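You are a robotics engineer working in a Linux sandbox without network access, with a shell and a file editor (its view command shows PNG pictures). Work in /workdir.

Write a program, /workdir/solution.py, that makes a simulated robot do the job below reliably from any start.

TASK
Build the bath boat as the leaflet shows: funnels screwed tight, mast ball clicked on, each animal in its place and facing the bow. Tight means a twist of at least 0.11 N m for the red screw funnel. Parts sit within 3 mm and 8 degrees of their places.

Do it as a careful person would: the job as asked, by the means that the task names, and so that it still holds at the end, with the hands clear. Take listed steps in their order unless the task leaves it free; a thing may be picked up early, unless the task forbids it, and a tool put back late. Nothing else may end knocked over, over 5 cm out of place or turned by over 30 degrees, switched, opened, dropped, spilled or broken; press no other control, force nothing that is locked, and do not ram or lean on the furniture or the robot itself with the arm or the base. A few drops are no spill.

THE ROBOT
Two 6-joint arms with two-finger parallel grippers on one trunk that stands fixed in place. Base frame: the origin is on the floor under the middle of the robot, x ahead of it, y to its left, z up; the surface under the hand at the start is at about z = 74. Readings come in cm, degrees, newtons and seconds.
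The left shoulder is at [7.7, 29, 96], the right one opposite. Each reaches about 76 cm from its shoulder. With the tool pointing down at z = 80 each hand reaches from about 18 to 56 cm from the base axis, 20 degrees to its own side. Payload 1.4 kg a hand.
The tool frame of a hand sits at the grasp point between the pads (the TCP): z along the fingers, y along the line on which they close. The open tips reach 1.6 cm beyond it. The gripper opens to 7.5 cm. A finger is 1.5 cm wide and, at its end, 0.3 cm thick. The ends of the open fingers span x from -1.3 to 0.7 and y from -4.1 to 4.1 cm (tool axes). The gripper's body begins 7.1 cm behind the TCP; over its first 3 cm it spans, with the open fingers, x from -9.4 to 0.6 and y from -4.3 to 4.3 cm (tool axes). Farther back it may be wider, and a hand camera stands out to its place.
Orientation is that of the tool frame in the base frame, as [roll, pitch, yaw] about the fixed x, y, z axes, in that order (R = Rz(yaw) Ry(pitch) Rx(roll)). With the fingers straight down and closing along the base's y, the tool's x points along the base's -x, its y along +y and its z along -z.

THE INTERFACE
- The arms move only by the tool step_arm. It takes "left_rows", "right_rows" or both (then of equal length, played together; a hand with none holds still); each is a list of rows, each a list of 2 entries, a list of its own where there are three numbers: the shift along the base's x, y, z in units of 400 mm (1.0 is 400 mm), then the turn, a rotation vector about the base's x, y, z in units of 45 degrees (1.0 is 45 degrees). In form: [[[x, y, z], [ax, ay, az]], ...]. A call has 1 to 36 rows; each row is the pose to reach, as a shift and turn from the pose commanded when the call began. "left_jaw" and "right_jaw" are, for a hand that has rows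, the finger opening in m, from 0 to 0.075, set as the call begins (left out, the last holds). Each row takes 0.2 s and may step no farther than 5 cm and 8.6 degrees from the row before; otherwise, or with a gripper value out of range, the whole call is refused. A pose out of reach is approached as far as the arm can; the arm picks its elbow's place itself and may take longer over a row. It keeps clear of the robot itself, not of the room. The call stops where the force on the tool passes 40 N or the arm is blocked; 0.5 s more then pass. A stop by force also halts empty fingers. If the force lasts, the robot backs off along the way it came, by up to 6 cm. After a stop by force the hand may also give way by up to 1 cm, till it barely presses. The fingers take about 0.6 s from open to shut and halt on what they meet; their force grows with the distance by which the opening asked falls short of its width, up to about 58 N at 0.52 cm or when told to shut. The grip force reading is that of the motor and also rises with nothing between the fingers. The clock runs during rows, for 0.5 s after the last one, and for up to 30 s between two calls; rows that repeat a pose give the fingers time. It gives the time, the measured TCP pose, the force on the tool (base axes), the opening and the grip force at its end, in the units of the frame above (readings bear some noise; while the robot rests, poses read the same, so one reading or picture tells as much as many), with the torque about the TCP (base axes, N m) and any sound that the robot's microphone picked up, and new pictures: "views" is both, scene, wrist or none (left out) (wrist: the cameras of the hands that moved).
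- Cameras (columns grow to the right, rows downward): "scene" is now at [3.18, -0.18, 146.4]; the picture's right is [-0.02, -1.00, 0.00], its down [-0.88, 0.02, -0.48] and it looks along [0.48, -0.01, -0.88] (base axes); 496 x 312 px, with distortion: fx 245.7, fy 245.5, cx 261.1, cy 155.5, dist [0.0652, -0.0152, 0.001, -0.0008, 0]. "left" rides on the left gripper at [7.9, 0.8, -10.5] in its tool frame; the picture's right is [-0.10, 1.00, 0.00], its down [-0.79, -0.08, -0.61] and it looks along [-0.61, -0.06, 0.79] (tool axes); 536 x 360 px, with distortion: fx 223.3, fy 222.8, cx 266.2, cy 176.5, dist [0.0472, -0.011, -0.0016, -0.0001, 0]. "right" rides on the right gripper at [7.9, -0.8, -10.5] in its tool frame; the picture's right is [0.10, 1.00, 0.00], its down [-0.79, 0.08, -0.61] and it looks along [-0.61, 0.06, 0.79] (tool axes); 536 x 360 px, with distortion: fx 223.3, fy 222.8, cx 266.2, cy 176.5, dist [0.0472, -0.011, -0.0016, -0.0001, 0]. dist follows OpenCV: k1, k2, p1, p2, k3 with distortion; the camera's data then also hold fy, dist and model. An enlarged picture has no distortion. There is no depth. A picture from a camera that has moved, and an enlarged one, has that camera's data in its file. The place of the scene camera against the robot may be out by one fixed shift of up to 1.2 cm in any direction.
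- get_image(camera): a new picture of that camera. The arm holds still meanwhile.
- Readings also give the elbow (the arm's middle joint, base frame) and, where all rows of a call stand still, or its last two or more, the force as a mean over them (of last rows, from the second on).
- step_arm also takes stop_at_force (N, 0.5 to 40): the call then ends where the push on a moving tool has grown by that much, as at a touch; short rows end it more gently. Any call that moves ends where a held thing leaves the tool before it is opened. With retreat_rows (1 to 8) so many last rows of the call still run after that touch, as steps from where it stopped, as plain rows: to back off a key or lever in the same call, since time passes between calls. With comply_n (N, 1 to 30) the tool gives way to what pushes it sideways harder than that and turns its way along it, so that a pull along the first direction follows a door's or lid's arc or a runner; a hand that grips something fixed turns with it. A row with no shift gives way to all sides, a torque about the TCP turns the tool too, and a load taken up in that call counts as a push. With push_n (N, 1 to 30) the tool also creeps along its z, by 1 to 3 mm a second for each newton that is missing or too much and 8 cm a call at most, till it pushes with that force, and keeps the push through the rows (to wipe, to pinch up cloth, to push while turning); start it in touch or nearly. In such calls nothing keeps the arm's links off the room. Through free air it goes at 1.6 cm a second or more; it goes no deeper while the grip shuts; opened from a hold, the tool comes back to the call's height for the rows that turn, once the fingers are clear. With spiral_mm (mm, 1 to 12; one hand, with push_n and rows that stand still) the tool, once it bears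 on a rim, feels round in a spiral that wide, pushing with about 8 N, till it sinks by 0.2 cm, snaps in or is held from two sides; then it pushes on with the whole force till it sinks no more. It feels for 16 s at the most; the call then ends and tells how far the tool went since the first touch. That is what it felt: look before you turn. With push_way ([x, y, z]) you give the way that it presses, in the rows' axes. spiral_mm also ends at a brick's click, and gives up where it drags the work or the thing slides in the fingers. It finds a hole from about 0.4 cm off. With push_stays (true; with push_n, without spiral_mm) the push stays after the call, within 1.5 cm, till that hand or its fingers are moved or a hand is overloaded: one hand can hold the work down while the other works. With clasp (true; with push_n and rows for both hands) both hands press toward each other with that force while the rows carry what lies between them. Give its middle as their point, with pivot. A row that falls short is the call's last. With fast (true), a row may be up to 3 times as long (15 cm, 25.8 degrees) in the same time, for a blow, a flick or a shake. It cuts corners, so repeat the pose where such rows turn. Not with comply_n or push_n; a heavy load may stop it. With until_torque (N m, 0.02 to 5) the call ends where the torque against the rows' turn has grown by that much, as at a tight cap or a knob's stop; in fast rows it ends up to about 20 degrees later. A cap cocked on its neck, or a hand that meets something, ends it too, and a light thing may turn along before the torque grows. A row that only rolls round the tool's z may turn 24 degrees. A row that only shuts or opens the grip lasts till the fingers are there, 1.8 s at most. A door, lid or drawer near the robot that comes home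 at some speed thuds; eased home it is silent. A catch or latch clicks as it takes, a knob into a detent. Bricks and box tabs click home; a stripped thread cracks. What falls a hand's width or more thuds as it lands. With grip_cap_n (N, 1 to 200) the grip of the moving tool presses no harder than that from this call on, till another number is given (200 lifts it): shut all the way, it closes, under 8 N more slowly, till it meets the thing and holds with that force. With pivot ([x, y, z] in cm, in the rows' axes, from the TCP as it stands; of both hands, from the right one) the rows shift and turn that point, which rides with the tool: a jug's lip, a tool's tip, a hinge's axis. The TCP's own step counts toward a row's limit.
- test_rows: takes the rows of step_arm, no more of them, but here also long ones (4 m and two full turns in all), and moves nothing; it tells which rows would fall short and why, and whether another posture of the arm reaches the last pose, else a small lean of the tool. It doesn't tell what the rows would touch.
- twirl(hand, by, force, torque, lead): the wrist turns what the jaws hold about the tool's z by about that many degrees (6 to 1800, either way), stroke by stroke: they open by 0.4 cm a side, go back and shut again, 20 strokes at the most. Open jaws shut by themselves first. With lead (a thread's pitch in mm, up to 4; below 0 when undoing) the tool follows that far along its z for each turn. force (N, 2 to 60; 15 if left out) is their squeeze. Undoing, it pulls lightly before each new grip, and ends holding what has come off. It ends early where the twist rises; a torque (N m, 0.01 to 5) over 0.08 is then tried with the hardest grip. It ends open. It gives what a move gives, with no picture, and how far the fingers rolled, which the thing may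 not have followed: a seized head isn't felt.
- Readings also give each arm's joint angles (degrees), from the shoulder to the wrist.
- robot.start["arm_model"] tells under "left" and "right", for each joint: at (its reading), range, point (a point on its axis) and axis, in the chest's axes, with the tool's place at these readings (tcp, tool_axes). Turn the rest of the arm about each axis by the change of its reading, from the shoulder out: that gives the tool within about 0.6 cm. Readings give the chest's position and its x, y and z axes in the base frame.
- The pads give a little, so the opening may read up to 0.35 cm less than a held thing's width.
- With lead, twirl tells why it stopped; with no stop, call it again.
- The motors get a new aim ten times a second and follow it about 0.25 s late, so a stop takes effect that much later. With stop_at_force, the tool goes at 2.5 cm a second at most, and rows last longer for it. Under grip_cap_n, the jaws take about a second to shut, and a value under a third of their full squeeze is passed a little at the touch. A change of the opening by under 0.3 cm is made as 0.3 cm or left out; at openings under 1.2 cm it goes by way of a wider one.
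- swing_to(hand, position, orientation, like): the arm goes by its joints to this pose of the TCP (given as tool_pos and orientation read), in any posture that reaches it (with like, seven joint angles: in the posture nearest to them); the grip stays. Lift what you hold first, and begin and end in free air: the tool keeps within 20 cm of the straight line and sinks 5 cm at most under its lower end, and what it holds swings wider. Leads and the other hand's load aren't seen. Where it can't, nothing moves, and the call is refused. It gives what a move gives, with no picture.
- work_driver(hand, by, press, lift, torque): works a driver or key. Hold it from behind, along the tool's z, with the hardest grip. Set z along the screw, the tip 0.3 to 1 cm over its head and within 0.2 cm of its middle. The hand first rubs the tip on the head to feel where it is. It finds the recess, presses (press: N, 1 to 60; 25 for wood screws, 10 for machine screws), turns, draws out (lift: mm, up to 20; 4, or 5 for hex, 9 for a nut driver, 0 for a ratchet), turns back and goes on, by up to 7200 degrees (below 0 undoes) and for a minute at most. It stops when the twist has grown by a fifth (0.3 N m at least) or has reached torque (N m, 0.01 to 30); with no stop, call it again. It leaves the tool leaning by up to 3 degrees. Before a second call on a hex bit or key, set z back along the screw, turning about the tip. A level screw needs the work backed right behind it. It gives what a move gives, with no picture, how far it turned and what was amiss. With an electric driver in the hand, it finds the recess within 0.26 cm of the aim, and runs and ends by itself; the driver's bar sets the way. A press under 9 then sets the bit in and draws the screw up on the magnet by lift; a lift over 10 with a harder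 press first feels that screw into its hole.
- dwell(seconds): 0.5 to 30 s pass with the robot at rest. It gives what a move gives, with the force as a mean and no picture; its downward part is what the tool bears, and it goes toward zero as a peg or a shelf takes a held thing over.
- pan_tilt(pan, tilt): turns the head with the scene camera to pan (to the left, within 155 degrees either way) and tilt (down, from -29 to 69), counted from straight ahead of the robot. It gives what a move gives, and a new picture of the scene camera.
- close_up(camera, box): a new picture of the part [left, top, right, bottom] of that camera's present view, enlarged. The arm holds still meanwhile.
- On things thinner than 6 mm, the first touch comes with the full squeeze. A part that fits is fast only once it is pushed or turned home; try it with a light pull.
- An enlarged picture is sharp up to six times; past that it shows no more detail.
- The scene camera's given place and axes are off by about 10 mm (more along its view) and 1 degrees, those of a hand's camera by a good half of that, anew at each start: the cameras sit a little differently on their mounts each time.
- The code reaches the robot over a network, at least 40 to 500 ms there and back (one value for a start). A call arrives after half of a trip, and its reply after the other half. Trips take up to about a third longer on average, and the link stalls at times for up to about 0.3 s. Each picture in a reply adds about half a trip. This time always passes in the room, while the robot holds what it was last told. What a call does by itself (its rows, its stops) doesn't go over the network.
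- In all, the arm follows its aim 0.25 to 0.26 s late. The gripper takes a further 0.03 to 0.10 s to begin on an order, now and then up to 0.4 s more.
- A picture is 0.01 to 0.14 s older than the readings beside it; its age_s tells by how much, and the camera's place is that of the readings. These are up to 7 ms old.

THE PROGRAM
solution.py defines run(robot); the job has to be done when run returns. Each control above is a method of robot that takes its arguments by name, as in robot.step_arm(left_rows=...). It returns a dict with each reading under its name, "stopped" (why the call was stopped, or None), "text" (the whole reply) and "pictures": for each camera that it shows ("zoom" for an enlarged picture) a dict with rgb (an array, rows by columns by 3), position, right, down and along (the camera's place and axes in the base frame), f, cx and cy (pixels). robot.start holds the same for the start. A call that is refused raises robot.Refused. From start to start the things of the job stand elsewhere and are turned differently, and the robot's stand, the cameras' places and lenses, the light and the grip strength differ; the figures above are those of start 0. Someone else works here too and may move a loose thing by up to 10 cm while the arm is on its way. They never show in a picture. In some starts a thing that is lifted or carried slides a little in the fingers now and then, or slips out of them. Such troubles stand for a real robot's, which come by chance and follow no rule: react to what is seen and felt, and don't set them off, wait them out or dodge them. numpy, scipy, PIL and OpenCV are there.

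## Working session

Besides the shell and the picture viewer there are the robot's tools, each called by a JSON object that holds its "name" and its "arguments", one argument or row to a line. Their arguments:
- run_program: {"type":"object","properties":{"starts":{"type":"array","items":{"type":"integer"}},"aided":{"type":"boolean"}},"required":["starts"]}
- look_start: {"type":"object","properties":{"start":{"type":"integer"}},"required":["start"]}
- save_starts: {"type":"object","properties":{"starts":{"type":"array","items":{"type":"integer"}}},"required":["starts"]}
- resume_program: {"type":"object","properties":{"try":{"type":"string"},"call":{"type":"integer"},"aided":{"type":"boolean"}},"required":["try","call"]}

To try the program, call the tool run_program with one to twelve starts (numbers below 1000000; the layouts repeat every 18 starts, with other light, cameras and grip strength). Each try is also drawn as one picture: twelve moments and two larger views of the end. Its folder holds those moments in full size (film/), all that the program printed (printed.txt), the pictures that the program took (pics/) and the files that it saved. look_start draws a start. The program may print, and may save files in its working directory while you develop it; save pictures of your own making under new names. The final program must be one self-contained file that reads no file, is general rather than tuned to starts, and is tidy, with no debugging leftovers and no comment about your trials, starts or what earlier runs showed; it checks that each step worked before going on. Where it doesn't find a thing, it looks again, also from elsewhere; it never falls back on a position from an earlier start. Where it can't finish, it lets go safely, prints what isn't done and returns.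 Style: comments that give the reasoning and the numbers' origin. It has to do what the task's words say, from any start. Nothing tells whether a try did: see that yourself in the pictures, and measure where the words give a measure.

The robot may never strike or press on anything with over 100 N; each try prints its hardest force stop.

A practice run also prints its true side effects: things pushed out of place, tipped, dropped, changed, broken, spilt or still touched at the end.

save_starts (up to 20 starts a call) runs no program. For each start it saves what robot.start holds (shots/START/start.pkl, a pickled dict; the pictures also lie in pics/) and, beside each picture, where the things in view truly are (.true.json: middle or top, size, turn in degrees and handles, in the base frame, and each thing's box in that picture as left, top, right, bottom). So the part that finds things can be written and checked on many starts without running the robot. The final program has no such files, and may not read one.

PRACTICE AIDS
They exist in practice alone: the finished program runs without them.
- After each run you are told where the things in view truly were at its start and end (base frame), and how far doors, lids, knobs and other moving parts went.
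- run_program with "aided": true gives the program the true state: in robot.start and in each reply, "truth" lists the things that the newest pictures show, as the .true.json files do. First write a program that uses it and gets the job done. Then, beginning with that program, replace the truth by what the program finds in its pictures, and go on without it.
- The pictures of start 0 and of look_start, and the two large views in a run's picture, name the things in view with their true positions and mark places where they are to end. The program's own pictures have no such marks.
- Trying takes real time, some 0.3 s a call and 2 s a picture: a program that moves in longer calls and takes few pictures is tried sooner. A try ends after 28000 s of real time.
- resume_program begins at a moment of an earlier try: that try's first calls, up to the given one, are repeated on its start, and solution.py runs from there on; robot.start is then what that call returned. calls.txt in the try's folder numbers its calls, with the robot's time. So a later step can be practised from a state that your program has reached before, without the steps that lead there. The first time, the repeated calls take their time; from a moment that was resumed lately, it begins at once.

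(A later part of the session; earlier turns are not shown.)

```bash
cd /workdir; ls; ls src tools runs; wc -l src/*.py tools/*.py
```

```text
F.json
P.json
cams.pkl
pics
runs
shots
solution.py
src
start0
tools
runs:
005_start0
006_start14
006_start2
006_start6
009_start13
009_start2
009_start3
009_start8

src:
10_geom.py
20_mesh.py
25_shapes.py
30_linkage.py
35_parts.py
40_vision.py
45_arm.py
base0.py
dev_models.py
kin0.py
x_cal.py
x_pos.py

tools:
ba.py
build.py
fba.py
lay.py
lib.py
rect.py
sheet.py
t1.py
t2.py
t3.py
t4.py
t5.py
t6.py
t7.py
t8.py
   98 src/10_geom.py
  113 src/20_mesh.py
  179 src/25_shapes.py
   89 src/30_linkage.py
   80 src/35_parts.py
  337 src/40_vision.py
  160 src/45_arm.py
   38 src/base0.py
  118 src/dev_models.py
   21 src/kin0.py
   64 src/x_cal.py
   39 src/x_pos.py
  110 tools/ba.py
    6 tools/build.py
   68 tools/fba.py
   18 tools/lay.py
   26 tools/lib.py
   17 tools/rect.py
   11 tools/sheet.py
   72 tools/t1.py
   11 tools/t2.py
    7 tools/t3.py
   14 tools/t4.py
    9 tools/t5.py
   27 tools/t6.py
   30 tools/t7.py
   14 tools/t8.py
 1776 total
```

```bash
cd /workdir; cat src/10_geom.py src/20_mesh.py src/25_shapes.py
```

```text
import itertools
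import math

import cv2
import numpy as np

cv2.setNumThreads(1)

TABLE = 74.0   # height of the table top in the base frame (cm)


# --------------------------------------------------------------------------
# Poses: 4 x 4 matrices in cm. Angles given as numbers are degrees.
# --------------------------------------------------------------------------

def rotation(vector):
    return cv2.Rodrigues(np.asarray(vector, float))[0]


def rotation_vector(R):
    v = 0.5 * np.array([R[2, 1] - R[1, 2], R[0, 2] - R[2, 0], R[1, 0] - R[0, 1]])
    sine, cosine = math.sqrt(v @ v), 0.5 * (R[0, 0] + R[1, 1] + R[2, 2] - 1)
    if cosine < -0.99:
        return cv2.Rodrigues(np.ascontiguousarray(R))[0].ravel()
    return v * (math.atan2(sine, cosine) / sine if sine > 1e-9 else 1.0)


def about(axis, degrees):
    return rotation(np.eye(3)['xyz'.index(axis)] * math.radians(degrees))


def pose(p=(0, 0, 0), R=None):
    T = np.eye(4)
    T[:3, 3] = p
    if R is not None:
        T[:3, :3] = R
    return T


def upright(x, y, z, yaw=0.0):
    return pose((x, y, z), about('z', yaw))


def inverse(T):
    return pose(-T[:3, :3].T @ T[:3, 3], T[:3, :3].T)


def apply(T, points):
    return np.asarray(points, float) @ T[:3, :3].T + T[:3, 3]


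def shifted(T, d):
    return pose(T[:3, 3] + d, T[:3, :3])


def raised(T, dz):
    return shifted(T, (0, 0, dz))


def difference(A, B):
    """Shift (cm) and turn (rad) that take pose B to pose A, in their common axes."""
    return np.concatenate([A[:3, 3] - B[:3, 3], rotation_vector(A[:3, :3] @ B[:3, :3].T)])


def nudged(T, d):
    return pose(T[:3, 3] + d[:3], rotation(d[3:]) @ T[:3, :3])


def between(A, B, share):
    return nudged(A, difference(B, A) * share)


def yaw_of(T):
    return math.degrees(math.atan2(T[1, 0], T[0, 0]))


def lean_of(T):
    return math.degrees(math.acos(min(1.0, max(-1.0, T[2, 2]))))


def wrapped(degrees, period=360.0):
    return (degrees + period / 2) % period - period / 2


def length(v):
    return float(np.linalg.norm(v))


def unit(v):
    return v / np.maximum(np.linalg.norm(v, axis=-1, keepdims=True), 1e-12)


def hand_pose(p, yaw=0.0, tilt=0.0):
    """Fingers down, closing level. At yaw 0 the camera is on the robot's side; a positive
    tilt swings the fingertips away from the camera, which adds reach."""
    return pose(p, about('z', yaw) @ about('y', -tilt) @ np.diag([-1.0, 1.0, -1.0]))


# --------------------------------------------------------------------------
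# Shapes: meshes whose outlines and creases are compared with the pictures
# --------------------------------------------------------------------------

# Colours as they look once the table has been made neutral grey (RGB).
PAINTS = {
    'table': (100, 100, 100), 'blue': (34, 66, 112), 'cream': (166, 153, 128),
    'white': (168, 164, 156), 'steel': (140, 140, 138), 'black': (42, 41, 41),
    'red': (124, 38, 33), 'green': (42, 100, 54), 'yellow': (160, 128, 36),
    'orange': (150, 76, 33), 'tan': (136, 100, 62), 'brown': (84, 52, 31),
    'navy': (32, 44, 60), 'shade': (90, 82, 65), 'stripes': (160, 104, 98), 'any': (55, 55, 55)}
PAINT = {name: n for n, name in enumerate(PAINTS)}


def circle(r, x=0.0, y=0.0, n=32):
    a = np.arange(n) * 2 * np.pi / n
    return np.column_stack([x + r * np.cos(a), y + r * np.sin(a)])


def rectangle(dx, dy, x=0.0, y=0.0, radius=0.0):
    signs = [(1, 1), (-1, 1), (-1, -1), (1, -1)]
    if not radius:
        return np.array(signs) * (dx / 2, dy / 2) + (x, y)
    arcs = [circle(radius, sx * (dx / 2 - radius), sy * (dy / 2 - radius), 20)[np.arange(5 * k, 5 * k + 6) % 20]
            for k, (sx, sy) in enumerate(signs)]
    return np.vstack(arcs) + (x, y)


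def level(outline, z):
    return np.column_stack([outline, np.full(len(outline), z)])


class Shape:
    """Faces hide things; edges are what is looked for. Each edge knows the face to its left
    and to its right as seen from outside."""

    def __init__(self):
        self.vertices = np.zeros((0, 3))
        self.triangles = np.zeros((0, 3), int)
        self.face_paint = np.zeros(0, int)
        self.edges = np.zeros((0, 2), int)
        self.normals = np.zeros((0, 2, 3))
        self.paints = np.zeros((0, 2), int)
        self.sharp = np.zeros(0, bool)

    def _add(self, vertices, triangles, face_paint, edges, normals, paints, sharp):
        n = len(self.vertices)
        self.vertices = np.vstack([self.vertices, vertices])
        self.triangles = np.vstack([self.triangles, triangles + n])
        self.face_paint = np.concatenate([self.face_paint, face_paint])
        self.edges = np.vstack([self.edges, edges + n])
        self.normals = np.vstack([self.normals, normals])
        self.paints = np.vstack([self.paints, paints])
        self.sharp = np.concatenate([self.sharp, sharp])
        return self

    def loft(self, rings, paint, T=None, creases=True):
        """A skin over rings (anticlockwise seen from above, from the bottom up), closed at
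        both ends. paint is one name, or one for each band between two rings."""
        rings = np.array(rings, float)
        bands = [paint] * (len(rings) - 1) if isinstance(paint, str) else list(paint)
        bands = np.array([PAINT[name] for name in [bands[0]] + bands + [bands[-1]]])
        ends = [np.broadcast_to(ring.mean(0), (1,) + ring.shape) for ring in (rings[0], rings[-1])]
        V = np.concatenate([ends[0], rings, ends[1]])
        if T is not None:
            V = apply(T, V)
        m, n = V.shape[:2]
        at = np.arange(m * n).reshape(m, n)
        after, W = np.roll(at, -1, 1), np.roll(V, -1, 1)
        area = np.cross(W[1:] - V[:-1], V[1:] - W[:-1])
        N, colour = unit(area), np.repeat(bands[:, None], n, 1)
        triangles = np.concatenate([np.stack([at[:-1], after[:-1], after[1:]], -1)[1:],
                                    np.stack([at[:-1], after[1:], at[1:]], -1)[:-1]]).reshape(-1, 3)
        face_paint = np.concatenate([colour[1:], colour[:-1]]).ravel()
        edges = np.concatenate([np.stack([at[1:-1], after[1:-1]], -1),
                                np.stack([at[1:-2], at[2:-1]], -1)]).reshape(-1, 2)
        normals = np.concatenate([np.stack([N[1:], N[:-1]], 2),
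                                  np.stack([np.roll(N, 1, 1), N], 2)[1:-1]]).reshape(-1, 2, 3)
        paints = np.concatenate([np.stack([colour[1:], colour[:-1]], -1),
                                 np.stack([colour, colour], -1)[1:-1]]).reshape(-1, 2)
        bend = np.sum(normals[:, 0] * normals[:, 1], 1)
        sharp = (creases & (bend < 0.6)) | (paints[:, 0] != paints[:, 1])
        return self._add(V.reshape(-1, 3), triangles, face_paint, edges, normals, paints, sharp)

    def lathe(self, profile, paint, T=None, n=32, creases=True):
        """A body of revolution from (radius, height) pairs."""
        return self.loft([level(circle(max(r, 1e-3), n=n), z) for r, z in profile], paint, T, creases)

    def ring(self, profile, paint, T=None, creases=True):
        """A body of revolution with a hole: the profile is a closed loop."""
        first, n = len(self.triangles), 32
        self.lathe(list(profile) + [profile[0]], paint, T, n, creases)
        lids = first + len(profile) * n + np.arange(2 * n)
        self.triangles, self.face_paint = np.delete(self.triangles, lids, 0), np.delete(self.face_paint, lids)
        return self

    def prism(self, outline, bottom, top, paint, T=None):
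        return self.loft([level(outline, bottom), level(outline, top)], paint, T)

    def ball(self, centre, r, paint, n=12):
        a = np.linspace(0, np.pi, n // 2 + 2)
        return self.lathe(np.column_stack([r * np.sin(a), -r * np.cos(a)]), paint, pose(centre), n, False)

    def mark(self, outline, z, inside, outside, T=None):
        """A closed line on a flat face: the rim of a hole or of a painted patch."""
        T = np.eye(4) if T is None else T
        n = len(outline)
        edges = np.column_stack([np.arange(n), np.roll(np.arange(n), -1)])
        return self._add(apply(T, level(outline, z)), np.zeros((0, 3), int), np.zeros(0, int), edges,
                         np.tile(T[:3, 2], (n, 2, 1)), np.tile([PAINT[inside], PAINT[outside]], (n, 1)),
                         np.ones(n, bool))


# --------------------------------------------------------------------------
# The parts' shapes (cm), measured in close-up pictures. Each stands on z = 0;
# on the boat x points to the bow and y to port.
# --------------------------------------------------------------------------

POSTS = (-10.2, -4.8)                                   # x of the hull's two posts
SOCKETS = {'fox': (0.1, 2.8), 'lion': (0.1, -2.8), 'giraffe': (9.7, 0.0)}
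FUR = {'fox': 'orange', 'lion': 'tan', 'giraffe': 'yellow'}   # also the colour of its socket
MAST_X = 4.8
FORWARD = about('y', 90)      # takes a shape's axis to x
SIDEWAYS = about('x', 90)     # takes a shape's y to z


def boat_outline(port_side):
    half = np.array(port_side, float)
    return np.vstack([half * (1, -1), half[-2::-1]])


GUNWALE = boat_outline([(-14, 6), (2.93, 6), (7.49, 5.19), (11.28, 3.20), (14, 0)])


def hull_shape():
    keel = boat_outline([(-14, 5.04), (1.79, 5.04), (5.80, 4.07), (8.67, 2.33), (11.05, 0)])
    wall = boat_outline([(1, -1), (-0.1, -1), (-0.3, -1), (-0.7, -0.8), (-1.4, 0)]) * 0.45
    s = Shape().loft([level(keel, 0), level(GUNWALE, 4.5), level(GUNWALE + wall, 4.5), level(keel + wall, 0.40)],
                     'blue')
    s.sharp[3 * len(keel):4 * len(keel)] = False
    for x in POSTS:
        s.lathe([(0.49, 0.2), (0.49, 11.97), (0.29, 12.30)], 'blue', pose((x, 0, 0)), 24)
    for y in (2.7, -3.9):
        for side, end in ((-1, -18.5), (1, -14)):
            cheek = [(end, 2.78), (-16.8 + side * 0.45, 2.78), (-16.8 + side * 0.45, 4.08),
                     (-16.8 + side * 0.73, 4.5), (end, 4.5)]
            s.prism(np.array(cheek[::-side]), y, y + 1.2, 'blue', pose(R=SIDEWAYS))
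        s.prism(rectangle(4.5, 1.13, -16.25, 2.215), y, y + 1.2, 'blue', pose(R=SIDEWAYS))
    middle, long, wide, rib, stub, top = 1.57, 5.20, 2.40, 0.30, 1.38, 1.20   # the ballast's cradle
    for sx in (1, -1):
        s.prism(rectangle(rib, wide + 2 * rib, middle + sx * (long + rib) / 2), 0.4, top, 'blue')
        for sy in (1, -1):
            s.prism(rectangle(stub, rib, middle + sx * (long - stub) / 2, sy * (wide + rib) / 2), 0.4, top, 'blue')
    return s


def deck_shape():
    top = 1.46
    s = Shape().prism(GUNWALE, 0, top, 'cream').mark(circle(1.46, MAST_X), top, 'shade', 'cream')
    for side in (1, -1):
        s.prism(rectangle(15.95, 0.46, -5.50, side * 5.61), top, 2.8, 'white')
    for x in POSTS:
        s.mark(circle(0.57, x), top, 'shade', 'cream')
    frame, socket = 3.07, 1.90
    for animal, place in SOCKETS.items():
        s.mark(rectangle(frame, frame, *place), top, FUR[animal], 'cream')
        s.mark(rectangle(socket, socket, *place), top, 'shade', FUR[animal])
    return s


def cabin_shape():
    long, wide = 8.77, 5.17
    s = Shape().prism(rectangle(long, wide, radius=0.54), 0, 4, 'white')
    for x in (-2.7, 2.7):
        s.mark(circle(0.57, x), 4, 'shade', 'white')
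    for yaw in (0, 90, 180, 270):
        T = upright(0, 0, 2.33, yaw) @ pose(R=FORWARD)
        wall = (wide if yaw % 180 else long) / 2
        for y in np.array([-1, 0, 1] if yaw % 180 else [0]) * 2.60:
            s.mark(circle(0.86, 0, y, 24), wall + 0.04, 'yellow', 'white', T)
            s.mark(circle(0.58, 0, y, 24), wall + 0.08, 'navy', 'yellow', T)
    return s


def roof_shape():
    s = Shape().prism(rectangle(9.6, 5.8, radius=0.83), 0, 1, 'green')
    for x in (-2.7, 2.7):
        s.mark(circle(0.57, x), 1, 'green', 'green')
    return s


def ballast_shape():
    return Shape().prism(rectangle(5, 2.2, radius=0.12), 0, 1.6, 'steel')


def wheel_shape():
    """It rests on two of its six paddles, with the axle along y."""
    T = pose((0, 0, 2.11), SIDEWAYS)
    axle, reach, rim, inner = 0.39, 2.38, 2.01, 1.59
    s = Shape().lathe([(axle - 0.1, -4.3), (axle, -4.2), (axle, 4.2), (axle - 0.1, 4.3)], 'white', T, 20)
    s.prism(circle(0.91, n=12), -2.5, 2.5, 'red', T)
    for k in range(6):
        s.prism(rectangle(reach - 0.4, 0.24, reach / 2 + 0.2), -2.5, 2.5, 'red', T @ upright(0, 0, 0, 60 * k))
    for z in (-2.5, 2.3):
        s.ring([(inner, z), (rim, z), (rim, z + 0.2), (inner, z + 0.2)], 'red', T)
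    return s


def funnel_shape():
    foot, cap, band = 1.15, 1.20, 2.58
    return Shape().lathe([(foot, 0), (foot, band), (cap, band + 0.001), (cap, 3.6), (0.9, 3.6)],
                         ['red', 'black', 'black', 'black'])


def ball_shape():
    radius, middle = 1.00, 0.85
    a = np.linspace(math.acos(middle / radius), np.pi, 14)
    return Shape().lathe(np.column_stack([radius * np.sin(a), middle - radius * np.cos(a)]), 'red', creases=False)


def mast_shape():
    foot, step, shaft, shoulder, top = 1.40, 1.47, 0.49, 8.40, 0.32
    return Shape().lathe([(foot, 0), (foot, step), (shaft, step), (shaft, shoulder), (top, shoulder),
                          (top, 12.40), (0.12, 12.7)], 'brown')


def buoy_shape():
    a = np.arange(16) * np.pi / 8
    return Shape().ring(list(np.column_stack([1.13 + 0.58 * np.sin(a), 0.6 - 0.6 * np.cos(a)])), 'stripes',
                        creases=False)


def pennant_shape():
    flange, step, tube, bore = 0.95, 0.53, 0.72, 0.36
    s = Shape().lathe([(flange, 0), (flange, step), (tube, step), (tube, 3), (bore, 3), (bore, 1)], 'yellow')
    return s.prism(np.array([(-3.64, 2.02), (-0.6, 0.80), (-0.6, 3.00)]), -0.1, 0.1, 'yellow', pose(R=SIDEWAYS))


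def body_shape(animal):
    profile = [(1.17, 0.90), (1.40, 1.28), (1.40, 2.81), (1.11, 3.32), (0.90, 3.70)]
    if animal == 'giraffe':
        profile.append((0.75, profile[-1][1] + 2.2))
    plinth, peg, tip, neck = 1.78, 0.80, 0.60, profile[-1][1]
    s = Shape().prism(rectangle(plinth, plinth), 0, profile[0][1], FUR[animal])
    s.lathe(profile, FUR[animal], creases=False)
    return s.loft([level(rectangle(peg, peg), neck), level(rectangle(peg, peg), neck + 0.70),
                   level(rectangle(tip, tip), neck + 0.95)], FUR[animal])


def head_shape(animal):
    fur = FUR[animal]
    s = Shape().lathe([(0.96, 0), (1.27, 0.33), (1.37, 0.60), (1.40, 1.19), (1.29, 1.85), (0.97, 2.28),
                       (0.60, 2.55), (0, 2.70)], fur, creases=False)
    tip, snout, nose = {'fox': (0.25, 2.25, 2.41), 'giraffe': (0.50, 2.20, 2.18), 'lion': (0.50, 1.68, 1.68)}[animal]
    s.lathe([(0.68, 1.15), (tip, snout)], 'white', pose((0, 0, 0.98), FORWARD), 20, False)
    s.ball((nose, 0, 1.07), 0.20, 'black')
    for side in (1, -1):
        s.ball((1.13, side * 0.58, 1.82), 0.15, 'black')
        if animal == 'fox':
            s.loft([level(circle(0.43, 0, side * 0.75, 12), 2.14), level(circle(0.05, 0, side * 0.75, 12), 3.36)],
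                   fur, creases=False)
        if animal == 'giraffe':
            s.ball((0, side * 1.12, 2.12), 0.39, fur).ball((0, side * 0.42, 3.25), 0.24, 'brown')
            s.prism(circle(0.13, 0, side * 0.42, 10), 2.5, 3.2, fur)
        if animal == 'lion':
            s.ball((0.40, side * 0.70, 2.31), 0.34, fur)
    if animal == 'lion':
        mane = circle(1, n=24) * np.tile([1.72, 1.57], 12)[:, None]
        s.prism(mane, -0.3, 0.3, 'brown', pose((-0.34, 0, 1.75), FORWARD))
    return s


# A finger in the tool's axes, from its root to its tip: z, x of its back and of its front
# (camera) edge, y of its inner and of its outer face.
FINGER = np.array([(-6.45, -7.0, 0.65, 0.41, 2.30), (-3.95, -5.45, 0.62, 0.25, 1.86),
                   (-2.45, -4.05, 0.60, 0.15, 1.25), (-1.25, -2.95, 0.58, 0.08, 0.77),
                   (0.37, -1.55, 0.57, 0.00, 0.49), (1.45, -0.31, 0.54, 0.01, 0.31),
                   (1.60, -0.27, 0.50, 0.06, 0.16)])


def finger_shape(side):
    rings = [level((np.array([(front, inner), (front, outer), (back, min(outer, inner + 0.15)), (back, inner)])
                    * (1, side))[::side], z) for z, back, front, inner, outer in FINGER]
    s = Shape().loft(rings, ['any'] + ['black'] * (len(rings) - 2))
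    s.sharp[:] = False
    return s


def hand_shape():
    """The gripper's body, wrist and camera stalk, only as something that hides other things."""
    s = Shape().prism(rectangle(10.6, 10, -4.1), -11, -6.6, 'any').prism(circle(3.6, -4.4, n=10), -27, -11, 'any')
    return s.prism(circle(0.8, n=6), 0, 6.5, 'any', pose((-1.5, 0, -13.2), about('y', 78)))
```

```bash
cd /workdir; cat src/30_linkage.py src/35_parts.py
```

```text
# --------------------------------------------------------------------------
# Arm kinematics
# --------------------------------------------------------------------------

def turns(axis, angles):
    """Rotation matrices about one coordinate axis for an array of angles (rad)."""
    c, s = np.cos(angles), np.sin(angles)
    R = np.zeros(np.shape(angles) + (3, 3))
    i, j = (axis + 1) % 3, (axis + 2) % 3
    R[..., axis, axis], R[..., i, i], R[..., j, j], R[..., i, j], R[..., j, i] = 1, c, c, -s, s
    return R


class Linkage:
    """Closed-form kinematics, for whole arrays of poses. The joints (rad) are: azimuth, three
    pitches (0 is straight on), the wrist's sideways bend and its roll."""

    # The model's ranges with a margin for the joints' sag; the elbow stays off its stretch.
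    LOW = np.radians([-135, -60, 10, -70, -80, -114])
    HIGH = np.radians([135, 112, 150, 98, 80, 114])

    def __init__(self, model, chest):
        base, shoulder, _, elbow, wrist, bend, roll = np.array(model['point']) + chest
        roll_axis = unit(np.array(model['axis'][6]))
        centre = roll + roll_axis * ((bend - roll) @ roll_axis)
        self.base = np.array([base[0], base[1], shoulder[2]])
        self.offset = length(shoulder - self.base)
        self.links = np.array([length(elbow - shoulder), length(wrist - elbow), length(centre - wrist)])
        self.tcp = np.array(model['tool_axes']) @ (np.array(model['tcp']) + chest - centre)

    def joints(self, q):
        """Places of the shoulder, the elbow, the wrist's pitch joint and the wrist's centre."""
        pitch = np.cumsum(q[..., 1:4], -1)
        zero = np.zeros(q.shape[:-1] + (1,))
        out = self.offset + np.concatenate([zero, np.cumsum(self.links * np.sin(pitch), -1)], -1)
        up = np.concatenate([zero, np.cumsum(self.links * np.cos(pitch), -1)], -1)
        return self.base + np.stack([out * np.cos(q[..., :1]), out * np.sin(q[..., :1]), up], -1)

    def forward(self, q):
        R = turns(2, q[..., 0]) @ turns(1, q[..., 1:4].sum(-1)) @ turns(0, q[..., 4]) @ turns(2, q[..., 5])
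        T = np.zeros(q.shape[:-1] + (4, 4))
        T[..., :3, :3], T[..., :3, 3], T[..., 3, 3] = R, self.joints(q)[..., 3, :] + R @ self.tcp, 1
        return T

    def backward(self, T):
        """Elbow-up joints; beyond the reach the elbow comes out straight, which is out of range."""
        centre = T[..., :3, 3] - T[..., :3, :3] @ self.tcp - self.base
        azimuth = np.arctan2(centre[..., 1], centre[..., 0])
        M = turns(2, -azimuth) @ T[..., :3, :3]
        pitch = np.arctan2(M[..., 0, 2], M[..., 2, 2]) % (2 * np.pi)
        upper, fore, short = self.links
        out = np.hypot(centre[..., 0], centre[..., 1]) - self.offset - short * np.sin(pitch)
        up = centre[..., 2] - short * np.cos(pitch)
        elbow = np.arccos(np.clip((out ** 2 + up ** 2 - upper ** 2 - fore ** 2) / (2 * upper * fore), -1, 1))
        shoulder = np.arctan2(out, up) - np.arctan2(fore * np.sin(elbow), upper + fore * np.cos(elbow))
        return np.stack([azimuth, shoulder, elbow, pitch - shoulder - elbow,
                         -np.arcsin(np.clip(M[..., 1, 2], -1, 1)), np.arctan2(M[..., 1, 0], M[..., 1, 1])], -1)

    def margin(self, q):
        """Degrees to the nearest joint limit; below zero the posture can't be taken."""
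        return np.degrees(np.minimum(q - self.LOW, self.HIGH - q).min(-1))

    def axes(self, q):
        """A point on each joint's axis, and its direction."""
        shoulder, elbow, wrist, centre = self.joints(q)
        plane = turns(2, q[0])
        across = plane[:, 1]
        pitched = plane @ turns(1, q[1:4].sum())
        return (np.array([self.base, shoulder, elbow, wrist, centre, centre]),
                np.array([(0, 0, 1), across, across, across, pitched[:, 0], (pitched @ turns(0, q[4]))[:, 2]]))

    def jacobian(self, q, point=None):
        """Shift of a point that rides with the hand (the TCP if none is given), and turn."""
        point = self.forward(q)[:3, 3] if point is None else point
        places, ways = self.axes(q)
        return np.vstack([np.cross(ways, point - places).T, ways.T])

    def gravity(self, q):
        """Torque of the arm's own weight on each joint (N m), from rough masses: it only
        gives the form of the sag, whose size is measured."""
        places, ways = self.axes(q)
        masses = [(1.3, (places[1] + places[2]) / 2), (0.9, (places[2] + places[3]) / 2), (0.45, places[3]),
                  (0.4, places[4]), (0.9, places[5] + 5 * ways[5])]
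        torque = np.zeros(6)
        for last, (mass, at) in enumerate(masses, 2):
            lever = at - places[:last]
            torque[:last] += 0.0981 * mass * (lever[:, 0] * ways[:last, 1] - lever[:, 1] * ways[:last, 0])
        return torque

# --------------------------------------------------------------------------
# What the planner knows of each kind of part
# --------------------------------------------------------------------------

TILTS = (-30, -22, -12, 0, 10, 20, 30, 38, 45, 51, 56)
ROUND = 15   # a round part is tried in steps of this many degrees


def grips(at, width, yaws, depths, cost=0.0, tilts=TILTS):
    """Rows of (hand pose in the part's axes, width, cost). The point at lies between the pads,
    depth (cm) from the fingertips; deeper and more upright grips hold better. At yaw 0 the
    fingers close along the part's y."""
    return [(hand_pose(at, yaw, tilt) @ pose((0.1, 0, depth - 1.6)), width,
             cost + (tilt / 30) ** 2 + 0.6 * (max(depths) - depth))
            for yaw in yaws for tilt in tilts for depth in depths]


def cylinder(radius, bottom, top, x=0.0, y=0.0):
    return x, y, bottom, top, radius, radius, radius


class Kind:
    """blocks: upright boxes (x, y, bottom, top, half length, half width, corner radius) that
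    enclose the part. symmetry: the smallest turn about z that leaves it as it is."""

    def __init__(self, shape, blocks, symmetry, holds):
        self.shape, self.blocks, self.symmetry = shape, np.array(blocks, np.float32), symmetry
        self.grips = np.array([hold[0] for hold in holds])
        self.widths = np.array([hold[1] for hold in holds])
        self.costs = np.array([hold[2] for hold in holds])
        self.turns = np.array([upright(0, 0, 0, yaw) for yaw in range(0, 360, symmetry)])
        low, high = shape.vertices.min(0), shape.vertices.max(0)
        self.middle, self.height = (low + high) / 2, high[2]
        self.radius = np.linalg.norm(shape.vertices - self.middle, axis=1).max()
        cells = np.round(shape.vertices / (0.35 + self.radius / 20)).astype(int)
        self.points = shape.vertices[np.unique(cells, axis=0, return_index=True)[1]]


def all_kinds():
    around = range(0, 360, 15)
    kinds = {
        'hull': Kind(hull_shape(),
                     [(-3, 0, 0, 0.4, 11, 5, 0), (-13.8, 0, 0, 4.5, 0.25, 6, 0), (10.3, 0, 0, 4.5, 3.5, 3.9, 3.2)]
                     + [cylinder(0.5, 0, 12.3, x) for x in POSTS]
                     + [block for y in (1, -1) for block in
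                        [(-5.5, 5.5 * y, 0, 4.5, 8.5, 0.55, 0), (5.2, 5 * y, 0, 4.5, 2.4, 0.8, 0),
                         (-16.25, 3.3 * y, 1.6, 4.5, 2.25, 0.6, 0)]], 360,
                     grips((POSTS[1], 0, 9), 1.0, around, (1.8,))
                     + grips((POSTS[0], 0, 9), 1.0, (75, 90, 105, 255, 270, 285), (1.8,), 3)
                     + grips((12.3, 0, 3.9), 3.2, (0, 180), (0.6,), 8)),
        'deck': Kind(deck_shape(),
                     [(-5.5, 0, 0, 1.46, 8.5, 6, 0), (4, 0, 0, 1.46, 8, 5.7, 4.5), (11, 0, 0, 1.46, 3, 2.6, 2.4)]
                     + [(-5.5, 5.6 * y, 1.46, 2.8, 8, 0.23, 0) for y in (1, -1)], 360,
                     [hold for y in (1, -1) for hold in grips((-1.3, 5.6 * y, 2.3), 0.45, (0, 180), (0.6,))]),
        'wheel': Kind(wheel_shape(),
                      [(0, 0, 0, 4.2, 1.3, 2.5, 0), (0, 0, 1.9, 2.3, 2.4, 2.5, 0), (0, 0, 1.7, 2.5, 0.4, 4.3, 0)], 180,
                      grips((0, 0, 4.1), 2.6, (90,), (0.9,))),
        'ballast': Kind(ballast_shape(), [(0, 0, 0, 1.6, 2.5, 1.1, 0)], 180,
                        grips((0, 0, 1.1), 2.2, (0,), (0.6,)) + grips((0, 0, 1.3), 5, (90,), (0.4,), 1)),
        'cabin': Kind(cabin_shape(), [(0, 0, 0, 4, 4.4, 2.6, 0.5)], 180,
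                      grips((0, 0, 2.6), 5.2, (0,), (0.8, 1.4))),
        'roof': Kind(roof_shape(), [(0, 0, 0, 1, 4.8, 2.9, 0.8)], 180, grips((0, 0, 0.6), 5.8, (0,), (0.3, 0.45))),
        'funnel': Kind(funnel_shape(), [cylinder(1.2, 0, 3.6)], ROUND, grips((0, 0, 2.2), 2.4, (0,), (0.8, 1.4))),
        'mast': Kind(mast_shape(), [cylinder(1.4, 0, 1.5), cylinder(0.5, 0, 8.4), cylinder(0.33, 0, 12.7)], ROUND,
                     grips((0, 0, 7.4), 1.0, (0,), (1.2,))),
        'buoy': Kind(buoy_shape(), [cylinder(1.7, 0, 1.2)], ROUND, grips((0, 0, 0.6), 3.4, (0,), (0.3, 0.45))),
        'pennant': Kind(pennant_shape(), [cylinder(0.95, 0, 0.55), cylinder(0.73, 0, 3), (-2.1, 0, 1.2, 3, 1.55, 0.1, 0)],
                        360, grips((0, 0, 2.1), 1.45, [y for y in around if abs(wrapped(y, 180)) <= 30], (0.7, 1.3))),
        'ball': Kind(ball_shape(), [cylinder(1.0, 0, 1.85)], ROUND, grips((0, 0, 0.85), 2.0, (0,), (0.45, 0.65)))}
    for animal in SOCKETS:
        neck = 5.9 if animal == 'giraffe' else 3.7
        kinds[animal + ' body'] = Kind(
            body_shape(animal), [cylinder(1.4, 0, 3.2), cylinder(0.9, 0, neck), cylinder(0.5, 0, neck + 1)], 90,
            grips((0, 0, 2.3), 2.8, range(0, 90, 15), (0.5, 0.8)))
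        # The fingers keep off the muzzle; the lion is held by the rim of its mane.
        swing, width = (0, 3.4) if animal == 'lion' else (45, 2.8)
        kinds[animal + ' head'] = Kind(
            head_shape(animal), [cylinder(1.4, 0, 2.6), (1.6, 0, 0.3, 1.7, 0.8, 0.55, 0), (-0.2, 0, 2, 3.5, 0.5, 1.1, 0)],
            360, grips((0, 0, 1.3), width, [y for y in around if abs(wrapped(y, 180)) <= swing], (0.6, 0.9)))
    return kinds
```

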